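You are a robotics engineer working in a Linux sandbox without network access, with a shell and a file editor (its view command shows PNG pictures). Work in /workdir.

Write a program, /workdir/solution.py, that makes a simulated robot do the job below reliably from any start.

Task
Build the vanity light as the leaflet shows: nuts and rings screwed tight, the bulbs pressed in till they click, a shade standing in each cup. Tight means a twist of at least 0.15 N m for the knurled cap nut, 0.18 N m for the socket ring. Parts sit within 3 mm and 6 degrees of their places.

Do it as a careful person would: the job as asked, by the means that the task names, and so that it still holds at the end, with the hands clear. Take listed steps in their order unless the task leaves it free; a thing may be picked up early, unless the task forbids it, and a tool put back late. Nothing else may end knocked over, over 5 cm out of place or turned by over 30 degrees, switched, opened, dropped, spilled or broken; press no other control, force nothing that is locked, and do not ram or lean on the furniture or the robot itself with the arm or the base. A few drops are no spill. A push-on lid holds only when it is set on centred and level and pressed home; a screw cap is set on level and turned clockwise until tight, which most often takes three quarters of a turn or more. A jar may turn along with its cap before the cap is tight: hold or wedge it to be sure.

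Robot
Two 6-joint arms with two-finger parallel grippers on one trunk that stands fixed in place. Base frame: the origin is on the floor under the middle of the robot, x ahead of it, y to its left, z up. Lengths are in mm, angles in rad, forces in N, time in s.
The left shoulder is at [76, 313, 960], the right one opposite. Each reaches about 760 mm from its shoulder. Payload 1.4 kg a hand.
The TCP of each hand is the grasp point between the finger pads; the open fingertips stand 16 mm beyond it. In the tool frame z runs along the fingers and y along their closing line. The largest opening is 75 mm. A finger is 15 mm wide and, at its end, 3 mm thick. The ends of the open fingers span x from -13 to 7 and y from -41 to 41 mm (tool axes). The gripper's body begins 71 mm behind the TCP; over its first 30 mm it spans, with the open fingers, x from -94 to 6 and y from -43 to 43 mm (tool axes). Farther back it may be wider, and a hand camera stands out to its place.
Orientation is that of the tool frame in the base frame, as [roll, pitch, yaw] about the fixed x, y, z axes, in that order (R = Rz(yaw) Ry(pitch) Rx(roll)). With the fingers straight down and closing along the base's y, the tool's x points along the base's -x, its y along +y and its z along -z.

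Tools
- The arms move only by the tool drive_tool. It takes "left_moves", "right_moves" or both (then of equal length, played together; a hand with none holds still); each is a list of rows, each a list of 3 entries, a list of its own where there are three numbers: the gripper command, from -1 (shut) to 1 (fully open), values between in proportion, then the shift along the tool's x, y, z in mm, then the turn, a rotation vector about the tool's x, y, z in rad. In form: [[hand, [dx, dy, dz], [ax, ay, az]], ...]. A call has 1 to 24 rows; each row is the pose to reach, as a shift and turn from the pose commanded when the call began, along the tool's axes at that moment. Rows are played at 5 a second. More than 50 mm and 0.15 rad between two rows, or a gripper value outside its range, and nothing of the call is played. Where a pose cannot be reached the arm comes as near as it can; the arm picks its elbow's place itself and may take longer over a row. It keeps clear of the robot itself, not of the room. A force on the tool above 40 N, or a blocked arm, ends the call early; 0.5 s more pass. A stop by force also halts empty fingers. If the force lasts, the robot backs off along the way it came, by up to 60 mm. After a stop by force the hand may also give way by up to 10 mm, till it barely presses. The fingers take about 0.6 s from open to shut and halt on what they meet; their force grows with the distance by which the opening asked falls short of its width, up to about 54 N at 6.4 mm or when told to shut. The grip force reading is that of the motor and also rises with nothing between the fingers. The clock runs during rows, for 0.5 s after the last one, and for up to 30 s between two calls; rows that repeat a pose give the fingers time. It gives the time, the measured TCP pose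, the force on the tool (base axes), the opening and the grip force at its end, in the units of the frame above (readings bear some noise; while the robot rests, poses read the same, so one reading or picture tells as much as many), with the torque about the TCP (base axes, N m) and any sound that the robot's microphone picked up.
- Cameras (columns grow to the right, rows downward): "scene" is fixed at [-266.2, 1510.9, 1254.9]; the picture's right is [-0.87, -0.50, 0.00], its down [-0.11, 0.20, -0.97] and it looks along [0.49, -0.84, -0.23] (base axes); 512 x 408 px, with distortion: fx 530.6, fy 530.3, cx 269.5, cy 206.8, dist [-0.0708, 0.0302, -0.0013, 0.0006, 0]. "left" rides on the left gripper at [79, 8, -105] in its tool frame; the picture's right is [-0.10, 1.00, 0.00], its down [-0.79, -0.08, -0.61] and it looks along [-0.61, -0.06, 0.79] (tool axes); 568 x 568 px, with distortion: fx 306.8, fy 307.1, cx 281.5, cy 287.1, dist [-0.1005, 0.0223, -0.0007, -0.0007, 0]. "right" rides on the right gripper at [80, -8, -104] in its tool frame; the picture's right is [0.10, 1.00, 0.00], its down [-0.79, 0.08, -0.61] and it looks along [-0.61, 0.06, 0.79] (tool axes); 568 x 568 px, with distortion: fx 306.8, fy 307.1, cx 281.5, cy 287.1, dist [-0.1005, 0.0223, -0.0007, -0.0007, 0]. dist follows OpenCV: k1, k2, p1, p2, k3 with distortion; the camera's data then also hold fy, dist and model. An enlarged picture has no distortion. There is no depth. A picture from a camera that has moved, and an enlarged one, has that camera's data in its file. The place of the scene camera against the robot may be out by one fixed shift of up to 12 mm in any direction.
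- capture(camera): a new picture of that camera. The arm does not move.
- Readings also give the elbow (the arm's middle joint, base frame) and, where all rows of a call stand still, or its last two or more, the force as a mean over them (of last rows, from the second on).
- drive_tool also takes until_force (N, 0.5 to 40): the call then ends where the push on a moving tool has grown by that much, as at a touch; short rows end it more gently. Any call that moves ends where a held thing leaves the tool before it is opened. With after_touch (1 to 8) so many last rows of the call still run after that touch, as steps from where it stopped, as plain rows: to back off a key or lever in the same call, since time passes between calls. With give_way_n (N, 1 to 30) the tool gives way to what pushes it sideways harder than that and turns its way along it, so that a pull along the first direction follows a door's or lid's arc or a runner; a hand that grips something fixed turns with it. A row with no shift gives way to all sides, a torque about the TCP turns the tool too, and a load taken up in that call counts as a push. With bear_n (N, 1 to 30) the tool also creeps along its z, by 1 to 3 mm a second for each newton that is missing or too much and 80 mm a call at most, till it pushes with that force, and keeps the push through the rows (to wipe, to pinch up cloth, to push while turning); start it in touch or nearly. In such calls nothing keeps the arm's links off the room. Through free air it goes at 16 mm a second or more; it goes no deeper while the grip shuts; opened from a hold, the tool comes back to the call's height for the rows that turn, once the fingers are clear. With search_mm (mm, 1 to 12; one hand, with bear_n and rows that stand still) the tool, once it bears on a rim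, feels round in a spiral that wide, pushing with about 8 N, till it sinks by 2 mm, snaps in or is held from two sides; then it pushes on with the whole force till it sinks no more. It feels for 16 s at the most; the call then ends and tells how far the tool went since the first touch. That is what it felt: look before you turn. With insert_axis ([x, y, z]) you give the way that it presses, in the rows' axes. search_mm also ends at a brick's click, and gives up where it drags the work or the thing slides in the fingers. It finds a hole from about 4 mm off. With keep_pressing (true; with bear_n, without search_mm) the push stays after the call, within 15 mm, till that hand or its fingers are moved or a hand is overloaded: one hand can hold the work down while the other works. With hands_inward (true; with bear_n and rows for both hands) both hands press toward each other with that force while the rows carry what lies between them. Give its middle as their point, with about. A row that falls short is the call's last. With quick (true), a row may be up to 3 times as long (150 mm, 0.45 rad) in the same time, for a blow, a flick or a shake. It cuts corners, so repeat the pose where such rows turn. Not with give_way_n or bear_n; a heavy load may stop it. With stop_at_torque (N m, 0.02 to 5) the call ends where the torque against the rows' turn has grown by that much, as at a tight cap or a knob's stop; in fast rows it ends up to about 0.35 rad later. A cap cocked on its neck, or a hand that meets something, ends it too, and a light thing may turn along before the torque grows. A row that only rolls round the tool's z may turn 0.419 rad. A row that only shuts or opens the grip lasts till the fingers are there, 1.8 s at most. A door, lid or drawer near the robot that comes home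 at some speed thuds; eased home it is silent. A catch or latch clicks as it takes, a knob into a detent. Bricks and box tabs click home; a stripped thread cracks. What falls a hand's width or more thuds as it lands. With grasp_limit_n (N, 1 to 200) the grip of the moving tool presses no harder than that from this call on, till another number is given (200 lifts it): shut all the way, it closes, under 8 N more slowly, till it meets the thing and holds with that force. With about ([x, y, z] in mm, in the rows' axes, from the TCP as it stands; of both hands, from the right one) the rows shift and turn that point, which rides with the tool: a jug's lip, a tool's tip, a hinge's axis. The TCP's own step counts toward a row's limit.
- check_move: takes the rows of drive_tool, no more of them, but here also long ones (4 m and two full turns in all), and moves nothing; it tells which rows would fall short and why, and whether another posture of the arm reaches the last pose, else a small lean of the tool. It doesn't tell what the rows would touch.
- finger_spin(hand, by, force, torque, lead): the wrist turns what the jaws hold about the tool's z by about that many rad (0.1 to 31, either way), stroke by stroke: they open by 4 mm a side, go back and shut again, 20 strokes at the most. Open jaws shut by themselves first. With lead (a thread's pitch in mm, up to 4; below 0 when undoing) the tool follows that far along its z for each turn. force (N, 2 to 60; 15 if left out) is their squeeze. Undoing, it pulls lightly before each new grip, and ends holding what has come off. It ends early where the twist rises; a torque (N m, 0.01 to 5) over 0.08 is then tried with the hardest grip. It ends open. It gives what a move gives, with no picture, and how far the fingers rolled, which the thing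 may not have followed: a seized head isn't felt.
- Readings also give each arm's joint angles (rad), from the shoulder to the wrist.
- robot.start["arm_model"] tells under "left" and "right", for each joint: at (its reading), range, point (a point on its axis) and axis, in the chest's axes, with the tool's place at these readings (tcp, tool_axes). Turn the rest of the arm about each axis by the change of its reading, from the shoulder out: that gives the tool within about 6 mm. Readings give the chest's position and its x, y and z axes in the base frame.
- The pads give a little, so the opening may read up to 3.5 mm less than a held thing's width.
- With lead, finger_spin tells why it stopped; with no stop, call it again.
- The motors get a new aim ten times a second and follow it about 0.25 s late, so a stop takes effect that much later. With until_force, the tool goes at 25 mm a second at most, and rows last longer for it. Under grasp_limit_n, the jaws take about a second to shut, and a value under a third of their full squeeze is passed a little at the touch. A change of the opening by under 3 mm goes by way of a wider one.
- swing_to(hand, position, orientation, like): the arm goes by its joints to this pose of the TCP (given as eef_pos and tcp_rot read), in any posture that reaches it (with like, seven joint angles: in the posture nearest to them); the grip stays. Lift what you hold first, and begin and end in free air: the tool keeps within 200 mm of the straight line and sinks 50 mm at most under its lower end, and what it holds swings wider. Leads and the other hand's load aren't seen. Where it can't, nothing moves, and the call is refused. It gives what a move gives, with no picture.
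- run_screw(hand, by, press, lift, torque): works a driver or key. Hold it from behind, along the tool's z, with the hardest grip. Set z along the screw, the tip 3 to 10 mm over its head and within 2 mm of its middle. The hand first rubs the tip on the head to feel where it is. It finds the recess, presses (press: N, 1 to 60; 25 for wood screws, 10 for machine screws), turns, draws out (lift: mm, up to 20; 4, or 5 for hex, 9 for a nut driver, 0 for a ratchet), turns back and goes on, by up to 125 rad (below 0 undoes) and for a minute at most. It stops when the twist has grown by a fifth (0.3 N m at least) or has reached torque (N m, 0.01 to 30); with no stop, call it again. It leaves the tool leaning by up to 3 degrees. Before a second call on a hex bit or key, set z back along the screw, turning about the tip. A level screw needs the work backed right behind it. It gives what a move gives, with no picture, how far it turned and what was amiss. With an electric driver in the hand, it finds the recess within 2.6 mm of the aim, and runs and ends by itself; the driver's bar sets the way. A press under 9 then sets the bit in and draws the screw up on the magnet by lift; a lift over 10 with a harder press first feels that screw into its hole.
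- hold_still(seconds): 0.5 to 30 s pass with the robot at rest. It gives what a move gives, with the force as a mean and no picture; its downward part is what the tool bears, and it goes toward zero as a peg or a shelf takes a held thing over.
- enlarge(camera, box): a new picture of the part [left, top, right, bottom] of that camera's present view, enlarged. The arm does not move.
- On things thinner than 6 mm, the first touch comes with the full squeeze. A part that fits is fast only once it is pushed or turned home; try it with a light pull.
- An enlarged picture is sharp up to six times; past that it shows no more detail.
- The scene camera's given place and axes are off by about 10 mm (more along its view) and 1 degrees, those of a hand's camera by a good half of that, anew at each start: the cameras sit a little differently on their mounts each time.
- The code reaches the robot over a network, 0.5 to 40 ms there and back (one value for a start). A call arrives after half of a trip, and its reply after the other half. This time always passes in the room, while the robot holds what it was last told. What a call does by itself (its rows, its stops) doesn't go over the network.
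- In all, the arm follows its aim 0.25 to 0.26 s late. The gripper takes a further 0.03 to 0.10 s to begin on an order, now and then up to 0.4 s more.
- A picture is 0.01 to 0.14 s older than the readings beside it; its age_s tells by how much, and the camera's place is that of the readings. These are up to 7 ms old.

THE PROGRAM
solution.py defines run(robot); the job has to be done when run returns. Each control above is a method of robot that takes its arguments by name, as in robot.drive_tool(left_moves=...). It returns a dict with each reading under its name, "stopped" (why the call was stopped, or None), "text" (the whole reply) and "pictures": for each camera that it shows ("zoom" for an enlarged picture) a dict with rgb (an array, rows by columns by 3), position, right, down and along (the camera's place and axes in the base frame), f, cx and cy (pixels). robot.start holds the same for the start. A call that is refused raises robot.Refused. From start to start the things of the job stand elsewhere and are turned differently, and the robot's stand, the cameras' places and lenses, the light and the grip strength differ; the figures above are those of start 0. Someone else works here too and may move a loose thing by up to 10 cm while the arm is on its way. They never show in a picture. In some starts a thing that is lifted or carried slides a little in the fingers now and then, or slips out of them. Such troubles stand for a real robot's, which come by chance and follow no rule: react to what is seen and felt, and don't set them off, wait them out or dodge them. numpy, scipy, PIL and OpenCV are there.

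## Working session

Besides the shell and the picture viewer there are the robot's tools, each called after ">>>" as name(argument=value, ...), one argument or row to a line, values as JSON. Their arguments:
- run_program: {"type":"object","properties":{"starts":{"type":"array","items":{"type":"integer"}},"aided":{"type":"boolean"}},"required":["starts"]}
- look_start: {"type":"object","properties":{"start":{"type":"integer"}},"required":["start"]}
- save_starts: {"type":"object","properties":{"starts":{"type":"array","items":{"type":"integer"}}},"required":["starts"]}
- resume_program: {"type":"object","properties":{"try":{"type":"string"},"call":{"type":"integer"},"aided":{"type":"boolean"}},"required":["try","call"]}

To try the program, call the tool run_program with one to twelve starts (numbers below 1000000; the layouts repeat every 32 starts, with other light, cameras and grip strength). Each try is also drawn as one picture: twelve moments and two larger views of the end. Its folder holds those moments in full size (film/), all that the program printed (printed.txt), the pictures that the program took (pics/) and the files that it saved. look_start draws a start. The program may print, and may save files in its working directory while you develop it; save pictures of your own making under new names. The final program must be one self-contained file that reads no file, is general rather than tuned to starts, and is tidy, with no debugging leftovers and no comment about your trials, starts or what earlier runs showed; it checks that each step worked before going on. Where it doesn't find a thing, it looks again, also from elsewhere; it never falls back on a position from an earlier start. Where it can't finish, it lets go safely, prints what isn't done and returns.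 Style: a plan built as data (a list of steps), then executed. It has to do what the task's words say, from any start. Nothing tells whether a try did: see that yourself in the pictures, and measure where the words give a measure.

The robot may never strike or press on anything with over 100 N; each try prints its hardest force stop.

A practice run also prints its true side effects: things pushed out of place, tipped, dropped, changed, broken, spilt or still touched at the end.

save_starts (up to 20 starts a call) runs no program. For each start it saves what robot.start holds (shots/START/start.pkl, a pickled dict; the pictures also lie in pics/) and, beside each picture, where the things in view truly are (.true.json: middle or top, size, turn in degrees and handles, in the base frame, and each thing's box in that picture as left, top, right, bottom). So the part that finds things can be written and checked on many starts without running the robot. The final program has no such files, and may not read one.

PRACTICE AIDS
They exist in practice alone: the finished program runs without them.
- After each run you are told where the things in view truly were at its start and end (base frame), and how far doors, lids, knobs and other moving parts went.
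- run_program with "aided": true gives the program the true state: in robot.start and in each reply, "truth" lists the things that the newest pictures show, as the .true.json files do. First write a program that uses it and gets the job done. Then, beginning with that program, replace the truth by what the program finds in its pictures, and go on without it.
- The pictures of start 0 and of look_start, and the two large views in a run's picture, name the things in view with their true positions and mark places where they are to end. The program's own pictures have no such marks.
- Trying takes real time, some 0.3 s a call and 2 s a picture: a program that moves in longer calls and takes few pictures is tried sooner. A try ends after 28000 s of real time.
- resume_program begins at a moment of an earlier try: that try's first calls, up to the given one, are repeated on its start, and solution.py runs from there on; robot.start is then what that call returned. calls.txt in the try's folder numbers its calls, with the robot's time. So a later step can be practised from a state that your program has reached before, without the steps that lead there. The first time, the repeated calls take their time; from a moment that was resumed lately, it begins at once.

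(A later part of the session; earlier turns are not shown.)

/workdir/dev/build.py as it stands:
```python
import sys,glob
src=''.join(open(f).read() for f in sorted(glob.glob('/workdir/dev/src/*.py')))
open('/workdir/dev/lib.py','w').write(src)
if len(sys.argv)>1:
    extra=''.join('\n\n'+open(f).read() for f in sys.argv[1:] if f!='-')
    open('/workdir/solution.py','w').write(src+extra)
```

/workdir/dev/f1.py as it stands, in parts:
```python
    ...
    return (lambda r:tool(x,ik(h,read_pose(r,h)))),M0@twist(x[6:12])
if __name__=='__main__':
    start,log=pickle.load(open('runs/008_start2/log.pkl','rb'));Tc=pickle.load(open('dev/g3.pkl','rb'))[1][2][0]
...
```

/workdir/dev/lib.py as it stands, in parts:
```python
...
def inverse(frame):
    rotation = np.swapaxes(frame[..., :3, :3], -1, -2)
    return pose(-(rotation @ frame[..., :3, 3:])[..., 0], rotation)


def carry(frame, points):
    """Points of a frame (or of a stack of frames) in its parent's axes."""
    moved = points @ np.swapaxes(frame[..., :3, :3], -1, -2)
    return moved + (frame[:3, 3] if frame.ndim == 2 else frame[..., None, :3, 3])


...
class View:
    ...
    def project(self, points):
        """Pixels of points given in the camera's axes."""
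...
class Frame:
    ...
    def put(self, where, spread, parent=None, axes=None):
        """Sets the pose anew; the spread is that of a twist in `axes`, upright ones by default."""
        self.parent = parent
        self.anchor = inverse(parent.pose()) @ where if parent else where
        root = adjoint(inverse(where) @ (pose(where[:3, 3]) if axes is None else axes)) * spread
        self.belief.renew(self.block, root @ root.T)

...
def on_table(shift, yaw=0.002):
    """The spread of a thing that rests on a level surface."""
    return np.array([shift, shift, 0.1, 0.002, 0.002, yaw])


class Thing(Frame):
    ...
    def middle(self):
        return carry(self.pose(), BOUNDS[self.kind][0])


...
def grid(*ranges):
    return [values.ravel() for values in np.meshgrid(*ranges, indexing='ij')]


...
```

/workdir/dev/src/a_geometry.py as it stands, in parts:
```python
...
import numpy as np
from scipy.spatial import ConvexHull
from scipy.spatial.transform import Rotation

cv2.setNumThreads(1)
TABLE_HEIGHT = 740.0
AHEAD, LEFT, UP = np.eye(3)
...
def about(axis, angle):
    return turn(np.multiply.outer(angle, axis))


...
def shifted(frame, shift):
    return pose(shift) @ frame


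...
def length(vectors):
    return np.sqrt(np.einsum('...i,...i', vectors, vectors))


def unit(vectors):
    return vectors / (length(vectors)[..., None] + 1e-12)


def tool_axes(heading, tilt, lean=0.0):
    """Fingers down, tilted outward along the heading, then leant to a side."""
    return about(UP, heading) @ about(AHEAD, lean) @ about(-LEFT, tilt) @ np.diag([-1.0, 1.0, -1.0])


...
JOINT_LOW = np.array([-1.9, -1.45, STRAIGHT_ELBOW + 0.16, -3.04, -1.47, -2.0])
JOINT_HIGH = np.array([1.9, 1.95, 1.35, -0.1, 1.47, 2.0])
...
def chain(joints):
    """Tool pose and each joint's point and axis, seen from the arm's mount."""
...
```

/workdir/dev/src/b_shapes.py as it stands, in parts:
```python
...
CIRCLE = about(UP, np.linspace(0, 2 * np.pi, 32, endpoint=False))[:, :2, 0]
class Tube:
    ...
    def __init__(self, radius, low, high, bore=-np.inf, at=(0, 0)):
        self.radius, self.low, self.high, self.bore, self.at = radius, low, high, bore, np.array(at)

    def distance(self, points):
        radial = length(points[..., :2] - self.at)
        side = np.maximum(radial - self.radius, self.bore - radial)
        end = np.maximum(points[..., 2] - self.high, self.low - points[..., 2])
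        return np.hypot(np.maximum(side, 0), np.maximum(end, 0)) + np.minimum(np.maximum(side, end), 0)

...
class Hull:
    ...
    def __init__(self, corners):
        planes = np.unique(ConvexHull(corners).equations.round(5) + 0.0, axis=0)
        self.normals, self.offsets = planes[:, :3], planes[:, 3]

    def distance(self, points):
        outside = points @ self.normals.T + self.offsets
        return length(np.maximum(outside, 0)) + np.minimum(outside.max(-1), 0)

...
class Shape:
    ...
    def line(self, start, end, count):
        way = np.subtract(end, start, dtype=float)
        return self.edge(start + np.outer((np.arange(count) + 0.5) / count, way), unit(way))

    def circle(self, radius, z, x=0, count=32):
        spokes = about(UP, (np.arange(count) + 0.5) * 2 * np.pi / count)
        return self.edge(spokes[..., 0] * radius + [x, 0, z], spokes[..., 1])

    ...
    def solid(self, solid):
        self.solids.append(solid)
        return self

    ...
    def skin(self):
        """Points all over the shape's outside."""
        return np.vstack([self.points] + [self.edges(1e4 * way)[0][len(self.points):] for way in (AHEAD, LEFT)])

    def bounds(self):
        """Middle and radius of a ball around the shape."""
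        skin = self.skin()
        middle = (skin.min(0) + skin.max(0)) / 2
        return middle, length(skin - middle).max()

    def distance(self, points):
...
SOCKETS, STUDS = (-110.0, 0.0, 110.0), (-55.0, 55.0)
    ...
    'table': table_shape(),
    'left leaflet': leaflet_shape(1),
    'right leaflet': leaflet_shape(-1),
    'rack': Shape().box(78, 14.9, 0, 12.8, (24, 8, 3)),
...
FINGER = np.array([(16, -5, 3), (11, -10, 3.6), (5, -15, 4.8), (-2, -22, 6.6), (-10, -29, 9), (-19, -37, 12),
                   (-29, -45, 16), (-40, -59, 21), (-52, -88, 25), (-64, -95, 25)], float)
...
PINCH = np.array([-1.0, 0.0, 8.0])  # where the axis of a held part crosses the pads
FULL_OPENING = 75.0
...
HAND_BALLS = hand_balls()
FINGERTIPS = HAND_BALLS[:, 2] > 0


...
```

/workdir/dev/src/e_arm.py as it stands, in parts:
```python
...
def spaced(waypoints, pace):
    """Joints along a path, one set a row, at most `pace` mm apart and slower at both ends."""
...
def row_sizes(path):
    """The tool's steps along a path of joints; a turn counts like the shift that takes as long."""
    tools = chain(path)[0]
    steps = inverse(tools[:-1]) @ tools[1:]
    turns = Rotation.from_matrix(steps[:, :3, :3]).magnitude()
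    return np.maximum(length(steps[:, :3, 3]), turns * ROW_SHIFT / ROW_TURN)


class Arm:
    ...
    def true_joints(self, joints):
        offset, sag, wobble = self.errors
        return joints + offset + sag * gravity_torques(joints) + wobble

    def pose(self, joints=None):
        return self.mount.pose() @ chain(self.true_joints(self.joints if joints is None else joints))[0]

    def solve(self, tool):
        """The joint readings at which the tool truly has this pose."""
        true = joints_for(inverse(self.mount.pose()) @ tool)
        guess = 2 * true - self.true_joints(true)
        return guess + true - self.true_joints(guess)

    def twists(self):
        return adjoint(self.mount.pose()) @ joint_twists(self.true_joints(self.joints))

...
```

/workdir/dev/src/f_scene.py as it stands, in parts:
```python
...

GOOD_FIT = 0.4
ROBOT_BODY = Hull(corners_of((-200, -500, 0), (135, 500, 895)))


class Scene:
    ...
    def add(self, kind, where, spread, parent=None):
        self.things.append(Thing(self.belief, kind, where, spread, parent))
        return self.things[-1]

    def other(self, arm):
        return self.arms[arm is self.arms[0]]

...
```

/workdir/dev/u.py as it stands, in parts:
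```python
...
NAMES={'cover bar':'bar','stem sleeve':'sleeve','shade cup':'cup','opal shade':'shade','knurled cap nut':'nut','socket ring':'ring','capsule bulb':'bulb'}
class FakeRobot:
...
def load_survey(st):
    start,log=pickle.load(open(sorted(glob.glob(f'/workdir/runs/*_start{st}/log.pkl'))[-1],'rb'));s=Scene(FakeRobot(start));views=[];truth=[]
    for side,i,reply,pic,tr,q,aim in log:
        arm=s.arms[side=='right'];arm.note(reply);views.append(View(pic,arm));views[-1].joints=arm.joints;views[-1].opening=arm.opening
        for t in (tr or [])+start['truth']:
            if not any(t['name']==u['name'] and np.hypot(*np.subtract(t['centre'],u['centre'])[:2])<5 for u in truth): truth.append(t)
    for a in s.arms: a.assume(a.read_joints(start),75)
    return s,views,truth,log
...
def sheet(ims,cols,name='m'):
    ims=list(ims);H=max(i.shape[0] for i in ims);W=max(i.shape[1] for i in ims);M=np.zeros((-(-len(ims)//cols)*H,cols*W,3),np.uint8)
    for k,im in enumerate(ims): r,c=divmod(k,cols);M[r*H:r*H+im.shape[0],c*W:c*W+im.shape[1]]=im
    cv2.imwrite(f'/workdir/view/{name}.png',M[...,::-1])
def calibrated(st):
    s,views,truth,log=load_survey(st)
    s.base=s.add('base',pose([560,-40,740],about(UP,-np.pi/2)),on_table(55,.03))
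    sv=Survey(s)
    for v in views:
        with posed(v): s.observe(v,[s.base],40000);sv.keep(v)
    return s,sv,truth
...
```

```bash
cd /workdir; cat runs/009_start0/calls.txt | head -12; cat > dev/v1.py <<'E'
from u import *
s,views,truth,log=load_survey(0)
sheet([views[i].rgb for i in (0,2,3,11)],2)
print(log[0][2]['text'])
print({k:v for k,v in log[0][2].items() if k not in('text','pictures')})
print(truth[:3])
E
python3 dev/v1.py
```

```text
1 1.7 s swing_to
2 3.1 s hold_still
3 3.1 s capture
4 5.5 s drive_tool
5 5.5 s capture
6 8.9 s drive_tool
7 8.9 s capture
8 11.7 s drive_tool
9 11.8 s capture
10 15.3 s drive_tool
11 15.4 s capture
12 17.5 s drive_tool
t: 3.1
left_eef_pos: [344.6, 45.0, 1029.0]
left_tcp_rot: [-3.14, 0.475, 2.627]
left_contact_force: [-2.9, 1.9, -2.2]
left_mean force: [-3.27, 3.14, -2.14]
left_wrist_torque: [0.01, 0.04, -0.07]
left_grip_width: 74.9
left_finger_force: 0.2
left_joint angles: [0.754, 0.169, 0.0, 1.471, 1.037, 1.677, 0.213]
left_elbow: [104.9, 257.0, 1220.3]
right_eef_pos: [280.5, -436.4, 991.5]
right_tcp_rot: [-3.14, -0.006, 3.129]
right_contact_force: [-0.8, -0.1, -0.9]
right_mean force: [0.14, 0.1, 0.16]
right_wrist_torque: [-0.02, 0.05, 0.0]
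right_grip_width: 74.8
right_finger_force: 0.0
right_joint angles: [-0.475, 0.103, 0.0, 1.674, 1.372, 1.574, -0.463]
right_elbow: [102.9, -319.8, 1221.0]
chest position: [-0.1, -0.1, 959.8]
chest axes: [[1.0, 0.0, 0.0], [0.0, 1.0, 0.0], [0.0, 0.0, 1.0]]
{'stopped': None, 't': 3.1, 'left_eef_pos': [344.6, 45.0, 1029.0], 'left_tcp_rot': [-3.14, 0.475, 2.627], 'left_contact_force': [-2.9, 1.9, -2.2], 'left_mean force': [-3.27, 3.14, -2.14], 'left_wrist_torque': [0.01, 0.04, -0.07], 'left_grip_width': 74.9, 'left_finger_force': 0.2, 'left_joint angles': [0.754, 0.169, 0.0, 1.471, 1.037, 1.677, 0.213], 'left_elbow': [104.9, 257.0, 1220.3], 'right_eef_pos': [280.5, -436.4, 991.5], 'right_tcp_rot': [-3.14, -0.006, 3.129], 'right_contact_force': [-0.8, -0.1, -0.9], 'right_mean force': [0.14, 0.1, 0.16], 'right_wrist_torque': [-0.02, 0.05, 0.0], 'right_grip_width': 74.8, 'right_finger_force': 0.0, 'right_joint angles': [-0.475, 0.103, 0.0, 1.674, 1.372, 1.574, -0.463], 'right_elbow': [102.9, -319.8, 1221.0], 'chest position': [-0.1, -0.1, 959.8], 'chest axes': [[1.0, 0.0, 0.0], [0.0, 1.0, 0.0], [0.0, 0.0, 1.0]], 'truth': [{'name': 'cover bar', 'centre': [380.0, 45.0, 744.0], 'size': [330.0, 56.0, 9.0], 'yaw': -90.0, 'tilt': 0, 'foot_top_z': [740.0, 749.0]}, {'name': 'stem sleeve', 'centre': [364.0, 270.0, 750.0], 'size': [30.0, 30.0, 20.0], 'yaw': -100.0, 'tilt': 0, 'foot_top_z': [740.0, 760.0]}, {'name': 'shade cup', 'centre': [435.0, 274.0, 748.0], 'size': [58.0, 58.0, 16.0], 'yaw': -89.0, 'tilt': 0, 'foot_top_z': [740.0, 756.0]}, {'name': 'opal shade', 'centre': [520.0, -196.0, 782.0], 'size': [49.0, 49.0, 85.0], 'yaw': -145.0, 'tilt': 0, 'foot_top_z': [740.0, 825.0]}, {'name': 'stem sleeve', 'centre': [461.0, 131.0, 750.0], 'size': [30.0, 30.0, 20.0], 'yaw': -12.0, 'tilt': 0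, 'foot_top_z': [740.0, 760.0]}, {'name': 'shade cup', 'centre': [561.0, 300.0, 748.0], 'size': [58.0, 58.0, 16.0], 'yaw': 107.0, 'tilt': 0, 'foot_top_z': [740.0, 756.0]}, {'name': 'opal shade', 'centre': [383.0, -212.0, 782.0], 'size': [49.0, 49.0, 85.0], 'yaw': 157.0, 'tilt': 0, 'foot_top_z': [740.0, 825.0]}, {'name': 'stem sleeve', 'centre': [522.0, 231.0, 750.0], 'size': [30.0, 30.0, 20.0], 'yaw': 3.0, 'tilt': 0, 'foot_top_z': [740.0, 760.0]}, {'name': 'shade cup', 'centre': [727.0, 310.0, 748.0], 'size': [58.0, 58.0, 16.0], 'yaw': -179.0, 'tilt': 0, 'foot_top_z': [740.0, 756.0]}, {'name': 'opal shade', 'centre': [490.0, -286.0, 782.0], 'size': [49.0, 49.0, 85.0], 'yaw': 73.0, 'tilt': 0, 'foot_top_z': [740.0, 825.0]}, {'name': 'knurled cap nut', 'centre': [447.0, 49.0, 749.0], 'size': [23.0, 23.0, 19.0], 'yaw': -113.0, 'tilt': 0, 'foot_top_z': [740.0, 759.0]}, {'name': 'knurled cap nut', 'centre': [394.0, -282.0, 749.0], 'size': [23.0, 23.0, 19.0], 'yaw': -144.0, 'tilt': 0, 'foot_top_z': [740.0, 759.0]}, {'name': 'socket ring', 'centre': [608.0, -263.0, 753.0], 'size': [33.0, 33.0, 26.0], 'yaw': 114.0, 'tilt': 0, 'foot_top_z': [740.0, 766.0]}, {'name': 'capsule bulb', 'centre': [548.0, -29.0, 766.0], 'size': [16.0, 16.0, 53.0], 'yaw': -46.0, 'tilt': 0, 'foot_top_z': [740.0, 793.0]}, {'name': 'socket ring', 'centre': [487.0, -93.0, 753.0], 'size': [33.0, 33.0, 26.0], 'yaw': -99.0, 'tilt': 0, 'foot_top_z': [740.0, 766.0]}, {'name': 'capsule bulb', 'centre': [474.0, -24.0, 766.0], 'size': [16.0, 16.0, 53.0], 'yaw': 168.0, 'tilt': 0, 'foot_top_z': [740.0, 793.0]}]}
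[{'name': 'cover bar', 'centre': [380.0, 45.0, 744.0], 'size': [330.0, 56.0, 9.0], 'yaw': -90.0, 'tilt': 0, 'foot_top_z': [740.0, 749.0]}, {'name': 'stem sleeve', 'centre': [364.0, 270.0, 750.0], 'size': [30.0, 30.0, 20.0], 'yaw': -100.0, 'tilt': 0, 'foot_top_z': [740.0, 760.0]}, {'name': 'shade cup', 'centre': [435.0, 274.0, 748.0], 'size': [58.0, 58.0, 16.0], 'yaw': -89.0, 'tilt': 0, 'foot_top_z': [740.0, 756.0]}]
```

View /workdir/view/m.png

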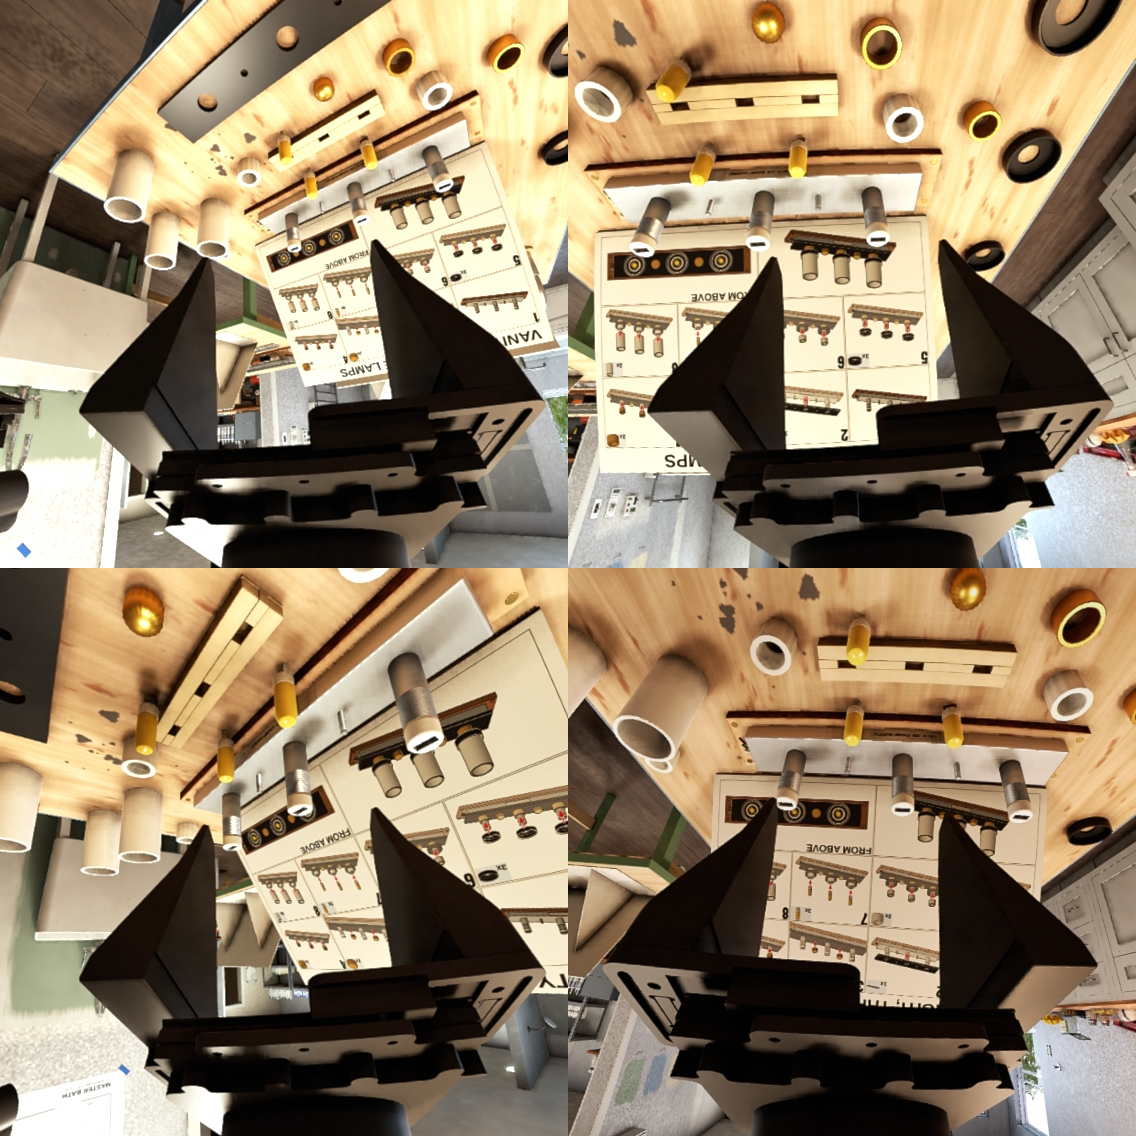

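```bash
cd /workdir; cat > dev/v2.py <<'E'
from u import *
ims=[]
for st in (0,8,14,15):
    s,sv,truth=calibrated(st)
    for k in (2,11):
        v=sv.snapshots[k].view;arm=v.arm;T=inverse(arm.camera.anchor)
        im=cv2.resize(v.rgb,None,fx=2,fy=2,interpolation=cv2.INTER_CUBIC)
        for side in(-1,1):
            for z,b,t in FINGER[:8]:
                for p in ((b,side*37.5,z),(7,side*37.5,z),(7,side*(37.5+t),z)):
                    px=v.project(carry(T,np.array(p)));cv2.circle(im,tuple(np.int32(((px+.5)*2-.5)*16)),24,(0,255,0),-1,cv2.LINE_AA,4)
        ims.append(im[440:680,300:860])
        c=arm.camera;print(st,arm.side,c.anchor[:3,3],np.sqrt(np.diag(s.belief.covariance)[c.block])*[1,1,1,1e3,1e3,1e3])
sheet(ims,2)
E
python3 dev/v2.py
```

```text
0 left [  77.31    3.07 -105.03] [1.18 2.17 1.57 2.18 4.04 4.9 ]
0 right [  70.89  -11.17 -101.72] [1.09 2.12 1.39 2.29 4.04 4.93]
8 left [  80.31    0.93 -111.26] [1.12 2.12 1.6  2.2  3.97 4.84]
8 right [  81.93   -5.15 -105.44] [1.11 2.03 1.62 2.11 3.94 4.85]
14 left [  87.9    13.51 -115.55] [1.27 2.38 1.53 2.37 4.08 4.94]
14 right [  80.92   -8.03 -109.13] [1.25 2.31 1.54 2.39 4.1  4.96]
15 left [  74.82    9.04 -100.84] [1.1  2.03 1.59 2.15 3.98 4.85]
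15 right [  80.15   -5.71 -107.96] [1.12 2.18 1.65 2.17 3.99 4.88]
```

View /workdir/view/m.png

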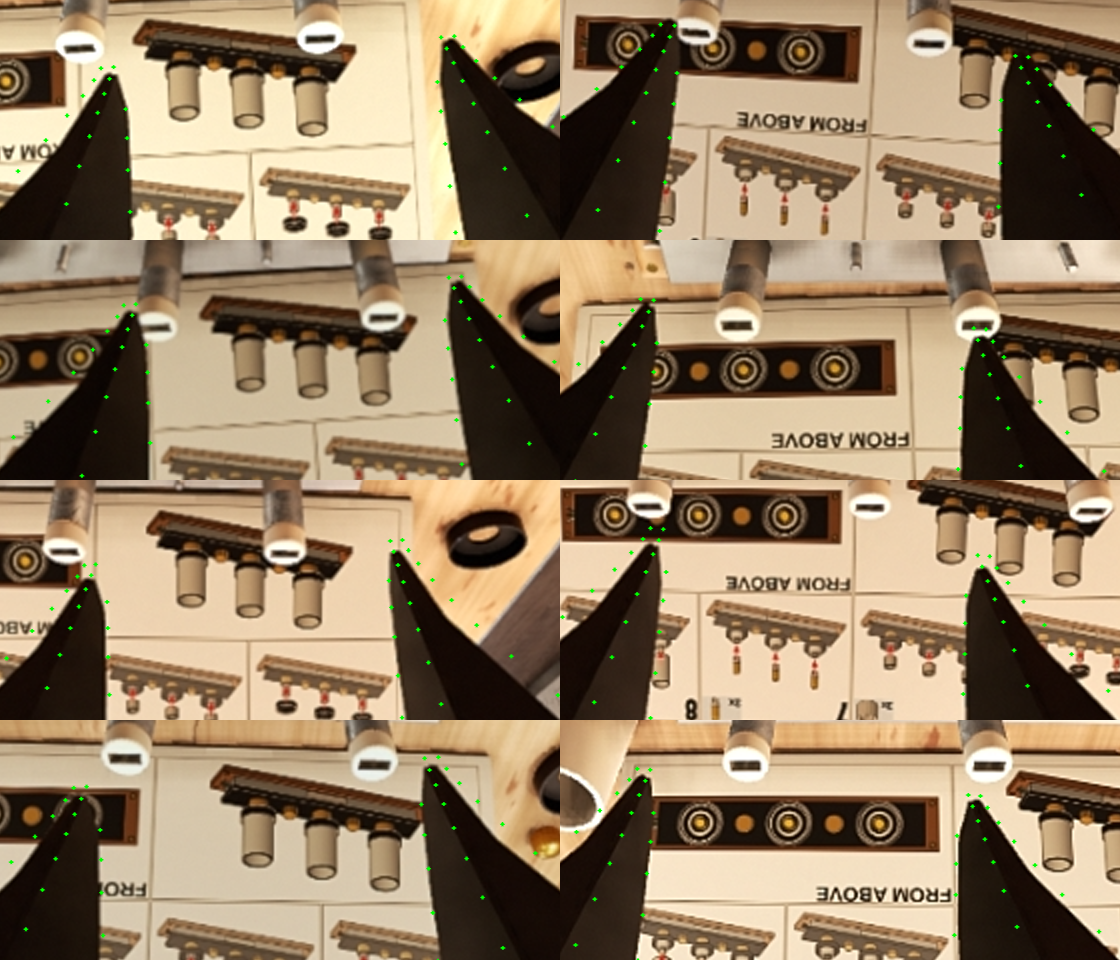

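```bash
cd /workdir; python3 - <<'E'
import re
def sub(f,a,b):
    s=open(f).read();assert s.count(a)==1,(f,a,s.count(a));open(f,'w').write(s.replace(a,b))
sub('dev/src/a_geometry.py',"from scipy.spatial import ConvexHull\n","from scipy.spatial import ConvexHull\nfrom scipy.spatial.distance import cdist\n")
sub('dev/src/b_shapes.py',"""        self.radius, self.low, self.high, self.bore, self.at = radius, low, high, bore, np.array(at)
""","""        self.radius, self.low, self.high, self.bore, self.at = radius, low, high, bore, np.array(at)
        self.corners = np.array([(*spoke, z) for spoke in radius * CIRCLE[::2] + at for z in (low, high)])
""")
sub('dev/src/b_shapes.py',"""        self.normals, self.offsets = planes[:, :3], planes[:, 3]
""","""        self.normals, self.offsets, self.corners = planes[:, :3], planes[:, 3], np.array(corners)
""")
sub('dev/src/b_shapes.py',"""        return middle, length(skin - middle).max()
""","""        return middle, length(np.vstack([skin] + [solid.corners for solid in self.solids]) - middle).max()
""")
open('dev/src/f_scene.py','a').write('''
    def clearance(self, arm, joints, opening, load=None, company=True):
        """The least gap between an arm and all else, for each set of joints.

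        `load` holds points of a carried part in tool axes; `company` says if the other arm counts.
        """
        things = [thing for thing in self.things if thing is not arm.held]
        middles, reaches = np.array([thing.middle() for thing in things]), [thing.radius for thing in things]
        other_centres, other_radii = self.other(arm).bulk(self.other(arm).joints)
        result = []
        for some in np.array_split(joints, len(joints) // 150 + 1):
            centres, radii = arm.balls(some, opening, load)
            points, radii = centres.reshape(-1, 3), np.tile(radii, len(some))
            gaps = np.minimum(ROBOT_BODY.distance(points) - radii, FAR_ENOUGH)
            if company:
                gaps = np.minimum(gaps, (cdist(points, other_centres) - other_radii).min(1) - radii)
            for thing, near in zip(things, cdist(middles, points) - radii < np.add(reaches, FAR_ENOUGH)[:, None]):
                if near.any():
                    gap = thing.shape.distance(carry(inverse(thing.pose()), points[near])) - radii[near]
                    gaps[near] = np.minimum(gaps[near], gap + TOUCHABLE.get(thing.kind, 0))
            result.append(gaps.reshape(centres.shape[:2]).min(1))
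        return np.concatenate(result)
''')
sub('dev/src/f_scene.py',"GOOD_FIT = 0.4\n","GOOD_FIT = 0.4\nFAR_ENOUGH = 30.0\nTOUCHABLE = {'table': 3.0, 'base': 1.0, 'bar': 3.0, 'rack': 1.0, 'cup': 1.0}  # a near miss of these is less grave\n")
sub('dev/src/e_arm.py',"""    def twists(self):
""",'''    def bulk(self, joints):
        """Centres and radii of a few large balls that hold the whole arm."""
        tool, points, _ = chain(self.true_joints(joints))
        centres = np.concatenate([LINK_BALLS[:, :6] @ points, carry(tool, BULKY_HAND[:, :3])], -2)
        return carry(self.mount.pose(), centres), np.r_[LINK_BALLS[:, 6], BULKY_HAND[:, 3]]

    def balls(self, joints, opening, load=None):
        """Centres and radii of many small balls that fill the arm and its load."""
        tool, points, _ = chain(self.true_joints(joints))
        load = np.zeros((0, 3)) if load is None else load
        hand = np.vstack([HAND_BALLS[:, :3] + np.outer(HAND_BALLS[:, 4], LEFT) * opening / 2, load])
        centres = np.concatenate([LINK_BALLS[:, :6] @ points, carry(tool, hand)], -2)
        radii = np.r_[LINK_BALLS[:, 6], HAND_BALLS[:, 3] + SPARE_ROOM, np.zeros(len(load))]
        return carry(self.mount.pose(), centres), radii

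    def twists(self):
''')
open('dev/src/b_shapes.py','a').write('''

# Balls along the forearm and wrist: their shares of the six joints' points, and the radius.
LINK_BALLS = np.array([(0, 0, 1 - share, share, 0, 0, 42) for share in np.linspace(0, 1, 6)]
                      + [(0, 0, 0, 0.5, 0.5, 0, 45), (0, 0, 0, 0, 1, 0, 45)])
BULKY_HAND = np.array([(-44, 0, -135, 55), (-75, 0, -65, 80), (-20, 0, -60, 75), (-5, 0, -5, 60), (75, 0, -105, 40)])
''')
sub('dev/src/b_shapes.py',"FINGERTIPS = HAND_BALLS[:, 2] > 0\n","SPARE_ROOM = np.clip(-HAND_BALLS[:, 2] / 25, 0, 3)  # the hand is known best at its fingertips\n")
E
cat > dev/src/h_planning.py <<'E'


# --------------------------------------------------------------------------
# Planning: how to hold a part, from where to look, and which way to go
# --------------------------------------------------------------------------

Handling = namedtuple('Handling', 'width heights squeeze')
Choice = namedtuple('Choice', 'cost arm grasp goal')

# The width between the pads, how high over the part's foot the fingertips may end, and the grip force.
HANDLING = {
    'bar': Handling(56.0, (2.0,), 50),
    'nut': Handling(22.8, (2.5,), 25),
    'sleeve': Handling(29.8, (3.0,), 20),
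    'cup': Handling(56.9, (2.5,), 20),
    'ring': Handling(32.3, (8.0, 14.0), 25),
    'bulb': Handling(15.3, (22.0, 30.0), 20),
    'shade': Handling(49.1, (48.0, 62.0), 20),
}
HEADINGS = np.arange(36) * np.pi / 18
LEAST_GAP, HOVER = 4.0, 40.0


def opening_for(kind):
    return min(HANDLING[kind].width + 16, FULL_OPENING)


def grasps_of(kind):
    """Tool poses in a part's axes, a row for each way to hold it and a column for each heading, and the rows' costs."""
    if kind == 'bar':
        along, tilt, lean = grid(np.arange(-60, 61, 20), np.arange(0, 0.7, 0.2), np.arange(-4, 5) * 0.13)
        height = HANDLING[kind].heights[0] + 8 * (np.cos(tilt) + np.sin(tilt)) - 30 * np.abs(np.tan(lean))
        grasps = pose(np.c_[along, 0 * along, height], tool_axes(0, tilt, lean)) @ pose(-PINCH)
        return pose(rotation=about(UP, HEADINGS[::18])) @ grasps[:, None], (along / 30) ** 2 + tilt + 12 * np.abs(lean)
    tilt, tip, back = grid(np.arange(-0.9, 1.25, 0.15), HANDLING[kind].heights, (0, 5) if kind == 'bulb' else (0,))
    height = tip + 8 * (np.cos(tilt) + np.abs(np.sin(tilt)))
    grasps = pose(np.outer(height, UP), tool_axes(0, tilt)) @ pose(-PINCH - np.outer(back, UP))
    costs = (tilt - 0.3) ** 2 + 0.02 * (tip - tip.min()) + back
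    return pose(rotation=about(UP, HEADINGS)) @ grasps[:, None], costs


GRASPS = {kind: grasps_of(kind) for kind in HANDLING}


def raised(tool, height):
    """A tool moved up by this much, but square to its closing line."""
    across = tool[..., :3, 1]
    return shifted(tool, height * unit(UP - across * across[..., 2:]))


def strain(joints):
    """How awkward a posture is; endless beyond the joints' limits."""
    room = np.minimum(joints - JOINT_LOW, JOINT_HIGH - joints)
    cost = (np.exp(-room / [0.1, 0.1, 0.25, 0.1, 0.15, 0.1]) * [2, 2, 4, 2, 2, 2]).sum(-1)
    return np.where(room.min(-1) > 0, cost + 0.3 * joints[..., 4] ** 2 + 0.1 * joints[..., 5] ** 2, np.inf)


def load_of(arm):
    """Points of what an arm carries, in its tool's axes."""
    return carry(arm.held.anchor, arm.held.shape.skin()[::2]) if arm.held else None


class Planner:
    def __init__(self, scene):
        self.scene = scene

    def costs(self, arm, tools, opening):
        """The cost of passing through each series of tool poses; the first axis runs along the series."""
        joints = arm.solve(tools)
        costs = strain(joints).max(0)
        gaps = np.full(costs.shape, FAR_ENOUGH)
        for stage in joints:
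            open_ = np.isfinite(costs) & (gaps > LEAST_GAP)
            if open_.any():
                gaps[open_] = np.minimum(gaps[open_], self.scene.clearance(arm, stage[open_], opening, company=False))
        return np.where(gaps > LEAST_GAP, costs + 0.5 * np.maximum(LEAST_GAP + 2 - gaps, 0), np.inf)

    def grasp_costs(self, arm, kind, where, rise):
        """For each grasp, the cost of holding a part at this pose and of coming from `rise` above it."""
        tools = where @ GRASPS[kind][0]
        stages = [raised(tools, height) for height in np.linspace(0, rise, int(rise / 25) + 2)]
        costs = self.costs(arm, np.array(stages), opening_for(kind))
        return costs + np.where(np.abs(tools[..., 2, 1]) < (1 if kind == 'bar' else 0.1), 0, np.inf)

    @staticmethod
    def match(arm, kind, picking, placing, goal):
        """The best grasp for both ends of a carry, and the goal turned to suit it."""
        grasps, costs = GRASPS[kind]
        count = picking.shape[1]
        shifts = np.arange(0, count, count // 2 if kind in ('bar', 'bulb') else 1)
        totals = np.array([costs[:, None] + picking + 1.5 * np.roll(placing, -shift, 1) for shift in shifts])
        shift, row, column = np.unravel_index(totals.argmin(), totals.shape)
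        spin = pose(rotation=about(UP, 2 * np.pi * shifts[shift] / count))
        return Choice(totals.min(), arm, grasps[row, column], goal @ spin)

    def viewpoint(self, arm, target, heading, slant, distance, lowest=0.0, keep_off=()):
        """Joints from which the camera looks at a point about as asked, or None."""
        swing, dip, stretch, aside = grid(np.linspace(-0.6, 0.6, 9), np.linspace(-0.3, 0.45, 6),
                                          np.linspace(-0.2, 0.4, 5), (0.21, 0.55) if keep_off else (0.21,))
        axes = tool_axes(heading + swing, slant + dip - aside)
        eyes = target - (distance * (1 + stretch))[:, None] * tool_axes(heading + swing, slant + dip)[..., 2]
        tools = pose(eyes - axes @ arm.camera.anchor[:3, 3], axes)
        joints = arm.solve(tools)
        costs = swing ** 2 + 2 * dip ** 2 + 4 * stretch ** 2 + 0.05 * strain(joints)
        order = [i for i in np.argsort(costs) if np.isfinite(costs[i]) and tools[i, 2, 3] > lowest]
        for some in np.array_split(order, len(order) // 20 + 1) if order else ():
            good = self.scene.clearance(arm, joints[some], FULL_OPENING) > 25
            own_centres, own_radii = arm.bulk(joints[some])
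            for centres, radii in keep_off:
                good &= (length(own_centres[:, :, None] - centres) - own_radii[:, None] - radii).min((1, 2)) > 25
            if good.any():
                return joints[some[good.argmax()]]
        return None

    @staticmethod
    def drawn_back(arm, joints, height, back):
        """The postures of an arm that rises to a height and then comes nearer to its mount."""
        tool = arm.pose(joints)
        tool = shifted(tool, max(height - tool[2, 3], 0) * UP)
        inward = unit((arm.mount.pose() - tool)[:3, 3] * [1, 1, 0])
        postures = arm.solve(shifted(tool, np.outer([0, back], inward)))
        return list(np.clip(postures, np.minimum(JOINT_LOW, joints), np.maximum(JOINT_HIGH, joints)))

    def way(self, arm, target):
        """The shortest clear path of a few simple ones, or None."""
        paths = [[arm.joints, target]]
        for height, back, forth in zip(*grid(TABLE_HEIGHT + np.array([0, 90, 130, 180, 240, 310]), *[(0, 70, 160)] * 2)):
            paths.append([arm.joints] + self.drawn_back(arm, arm.joints, height, back)
                         + self.drawn_back(arm, target, height, forth)[::-1] + [target])
        opening, load = max(arm.opening, 10), load_of(arm)
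        ends = self.scene.clearance(arm, np.array([arm.joints, target]), opening, load)
        for path in sorted(paths, key=lambda path: row_sizes(np.array(path)).sum()):
            samples = spaced(path, 14)
            gone = np.cumsum(row_sizes(np.vstack([arm.joints, samples])))
            needed = np.minimum(20, np.minimum(ends[0] + 0.1 * gone, ends[1] + 0.1 * (gone[-1] - gone)) - 4)
            if all((self.scene.clearance(arm, samples[first::3], opening, load) > needed[first::3]).all()
                   for first in range(min(3, len(samples)))):
                return path[1:]
        return None
E
python3 dev/build.py
cat > dev/p1.py <<'E'
from u import *
import json
def layout(st):
    start=pickle.load(open(f'/workdir/shots/{st}/start.pkl','rb'));seen=[]
    for f in glob.glob(f'/workdir/shots/{st}/**/*.true.json',recursive=True):
        d=json.load(open(f))
        for t in (d if isinstance(d,list) else d.get('things',d)):
            if not any(t['name']==u['name'] and length(np.subtract(t['centre'],u['centre']))<5 for u in seen): seen.append(t)
    s=Scene(FakeRobot(start));bar=[t for t in seen if t['name']=='cover bar'][0]['centre']
    bx=round((bar[0]+220-40)/50)*50+40;by=round((bar[1]-20)/50)*50+20
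    B=pose([bx,by,740]);b=B@pose(rotation=about(UP,-np.pi/2));s.base=s.add('base',b,on_table(1))
    hw=min([205]+[abs(t['centre'][1]-by)-t['size'][0]/2-10 for t in seen if t['centre'][0]+t['size'][0]/2>bx+50])
    s.table=s.add('table',B@pose([-280,0,0]),on_table(1));s.add('left leaflet',B@pose([50,hw,0]),on_table(1));s.add('right leaflet',B@pose([50,-hw,0]),on_table(1));s.add('rack',b@pose([0,-90,0]),on_table(1))
    for t in seen:
        k=NAMES[t['name']];z=t['foot_top_z'][0]
        s.add(k,pose([t['centre'][0],t['centre'][1],z],about(UP,np.radians(t['yaw']))),on_table(1))
    return s,bx,by
GOALS=[('bar',(0,),29.1,91.4),('nut',STUDS,37.9,49.5),('sleeve',SOCKETS,37.9,91.4),('cup',SOCKETS,57.6,91.4),('ring',SOCKETS,61.4,91.4),('bulb',SOCKETS,79.1,91.4),('shade',SOCKETS,61.4,133)]
def tilt_of(g): return np.degrees(np.arctan2(-g[2,0],-g[2,2]))
if __name__=='__main__':
  for st in map(int,sys.argv[1:]):
    t0=time.time();s,bx,by=layout(st);P=Planner(s);out=[]
    for kind,xs,seat,entry in GOALS:
        parts=[t for t in s.things if t.kind==kind];xs=list(xs)
        while xs and parts:
            pk={(a,p):P.grasp_costs(a,kind,p.pose(),HOVER) for a in s.arms for p in parts}
            pl={(a,x):P.grasp_costs(a,kind,s.base.pose()@pose([x,0,seat+(8 if kind=='bar' else 0)]),entry-seat+12) for a in s.arms for x in xs}
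            opts=[(P.match(a,kind,pk[a,p],pl[a,x],s.base.pose()@pose([x,0,seat])),p,x) for a in s.arms for p in parts for x in xs]
            c,p,x=min(opts,key=lambda o:o[0].cost)
            if np.isfinite(c.cost): out.append('%s%s%+d:%.0f/%d'%(kind[:2],c.arm.side[0].upper(),x/55,c.cost,tilt_of(c.grasp)))
            else:
                out.append('%s%+d:VIA[%s|%s]'%(kind[:2],x/55,''.join(a.side[0] for a in s.arms if np.isfinite(pk[a,p]).any()),''.join(a.side[0] for a in s.arms if np.isfinite(pl[a,x]).any())))
            p.put(c.goal,on_table(1));parts.remove(p);xs.remove(x)
    print(st,bx,by,' '.join(out),'%.0fs'%(time.time()-t0),flush=True)
E
cd dev; (python3 p1.py 0 1 2 3 4 5 6 7 > /tmp/a & python3 p1.py 8 9 10 11 12 13 14 15 > /tmp/b; wait); cat /tmp/a /tmp/b
```

```text
0 590 20 ba+0:VIA[lr|lr] nuR+1:1/42 nuR-1:2/60 slL-2:0/34 slR+2:0/42 slR+0:1/51 cuL-2:1/34 cuL+0:1/42 cuL+2:2/60 riR+2:5/-42 riL-2:6/-42 buR+2:1/42 buL-2:1/42 shL-2:0/51 shR+2:1/42 shR+0:1/51 9s
1 490 20 baL+0:2/22 nuL-1:1/25 nuR+1:1/34 slL-2:0/25 slR+0:0/42 slL+2:1/42 cuR+2:0/25 cuL-2:0/17 cuL+0:1/34 riR+2:3/-34 riL-2:3/-42 buR+2:0/34 buR+0:0/42 shL-2:0/34 shR+2:0/25 shR+0:2/68 12s
2 540 -80 baR+0:3/34 nuR+1:1/25 nuR-1:1/34 slR+2:0/25 slR+0:0/42 slR-2:0/42 cuR+2:0/34 cuL-2:1/34 cuL+0:1/42 riR+2:3/-34 riR+0:3/-34 buL-2:1/51 buL+0:1/51 shR+0:1/51 shR+2:1/34 shR-2:1/42 12s
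3 590 20 ba+0:VIA[lr|lr] nuL-1:1/34 nuR+1:2/51 slL-2:0/34 slR+2:0/42 slL+0:1/42 cuL-2:1/34 cuL+0:1/42 cuL+2:2/51 riL-2:4/-42 riR+2:7/-34 buL-2:1/51 bu+0:VIA[|lr] shL-2:0/51 shR+2:0/42 shL+0:1/60 8s
4 540 -80 baR+0:3/34 nuL-1:1/42 nuR+1:1/25 slR+2:0/25 slR+0:0/34 slR-2:0/42 cuL-2:1/34 cuR+2:1/34 cuR+0:1/42 riR+2:3/-34 riR+0:3/-34 buR+2:1/25 buR+0:1/34 shR+2:0/34 shR+0:1/51 shR-2:1/42 11s
5 540 -30 baR+0:5/34 nuR+1:1/42 nuR-1:2/51 slR+2:0/25 slL-2:0/34 slR+0:0/42 cuR+2:0/34 cuL-2:1/34 cuL+0:2/60 riR+2:3/-34 riR+0:4/-34 buR+2:0/34 buL+0:1/51 shR+2:0/34 shR+0:1/42 shL-2:1/51 11s
6 540 20 baL+0:4/34 nuR+1:1/34 nuR-1:2/42 slL-2:0/34 slR+2:0/42 slR+0:0/51 cuL-2:0/34 cuL+0:1/42 cuL+2:1/42 riR+2:3/-34 riR+0:5/-42 buL-2:0/34 buR+2:1/42 shR+2:0/34 shL-2:0/42 shR+0:1/42 10s
7 590 -80 ba+0:VIA[lr|lr] nuR+1:1/34 nuR-1:2/42 slR+2:0/42 slL-2:0/42 slR+0:0/42 cuL-2:1/42 cuL+0:1/51 cuL+2:3/68 riR+2:3/-42 riR+0:5/-42 buR+2:0/34 buR+0:1/42 shR+2:0/42 shL-2:1/60 shR+0:1/42 8s
8 540 -30 baR+0:4/34 nuL-1:1/34 nuR+1:1/25 slR+2:0/34 slL-2:0/34 slR+0:0/42 cuR+0:1/42 cuL-2:1/42 cuL+2:2/51 riR+2:3/-34 riR+0:4/-42 buR+2:0/34 buL-2:0/42 shR+2:0/34 shR+0:1/42 shL-2:1/60 12s
9 590 -30 ba+0:VIA[lr|lr] nuR+1:1/34 nuR-1:2/60 slR+2:0/42 slL-2:0/42 slR+0:0/42 cuL-2:1/42 cuL+0:1/51 cuR+2:2/42 riR+2:4/-34 ri-2:VIA[lr|l] buR+2:0/42 buL-2:0/42 shR+2:0/42 shR+0:1/51 shL-2:1/60 10s
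10 540 -80 baR+0:3/34 nuR+1:1/25 nuR-1:1/42 slR+2:0/25 slR+0:0/34 slR-2:0/42 cuR+2:0/34 cuL-2:1/34 cuR+0:1/42 riR+2:3/-34 riR+0:3/-42 buL-2:0/42 buR+2:0/34 shR+2:0/34 shR+0:1/34 shR-2:1/42 12s
11 490 -80 baR+0:2/22 nuR+1:1/25 nuR-1:1/17 slR+0:0/25 slR+2:0/25 cuL-2:0/34 cuR+0:0/34 cuR+2:1/34 riR+2:2/-34 riR+0:3/-42 riL-2:3/-42 buR+2:0/17 buL-2:1/34 shR+2:0/25 shL+0:1/51 shR-2:1/42 15s
12 540 -30 baR+0:4/34 nuR+1:1/34 nuL-1:1/34 slR+2:0/34 slL-2:0/34 sl+0:VIA[|lr] cuL-2:0/34 cuR+0:1/42 cuL+2:1/51 riL-2:3/-42 ri+0:VIA[|lr] buR+2:1/25 bu-2:VIA[|lr] shR+2:0/34 shL-2:0/42 shL+0:1/60 10s
13 590 -80 ba+0:VIA[lr|lr] nuR+1:1/34 nuR-1:1/42 slR+2:0/34 slR+0:0/42 slL-2:1/42 cuR+2:1/42 cuL-2:1/42 cuL+0:1/51 riR+2:4/-34 riR+0:5/-42 ri-2:VIA[lr|l] buR+2:1/42 shR+2:0/42 shR+0:1/42 shR-2:1/60 8s
14 640 20 ba+0:VIA[lr|l] nuL-1:2/42 nuR+1:2/42 slL-2:1/42 slR+2:1/42 slL+0:2/42 cuL-2:1/42 cuR+2:1/60 cu+0:VIA[|lr] riR+2:11/-51 ri-2:VIA[r|] buR+2:1/51 buR+0:2/60 shR+2:1/51 shL-2:1/60 shR+0:1/68 6s
15 540 20 baL+0:4/34 nuR+1:1/34 nuL-1:1/42 slR+2:0/34 slL-2:0/25 slR+0:0/42 cuL-2:0/34 cuR+2:1/42 cuL+0:1/34 riR+2:3/-42 riL-2:4/-42 buR+2:0/34 buL-2:0/25 shR+2:0/42 shR+0:1/42 shL-2:1/60 11s
```

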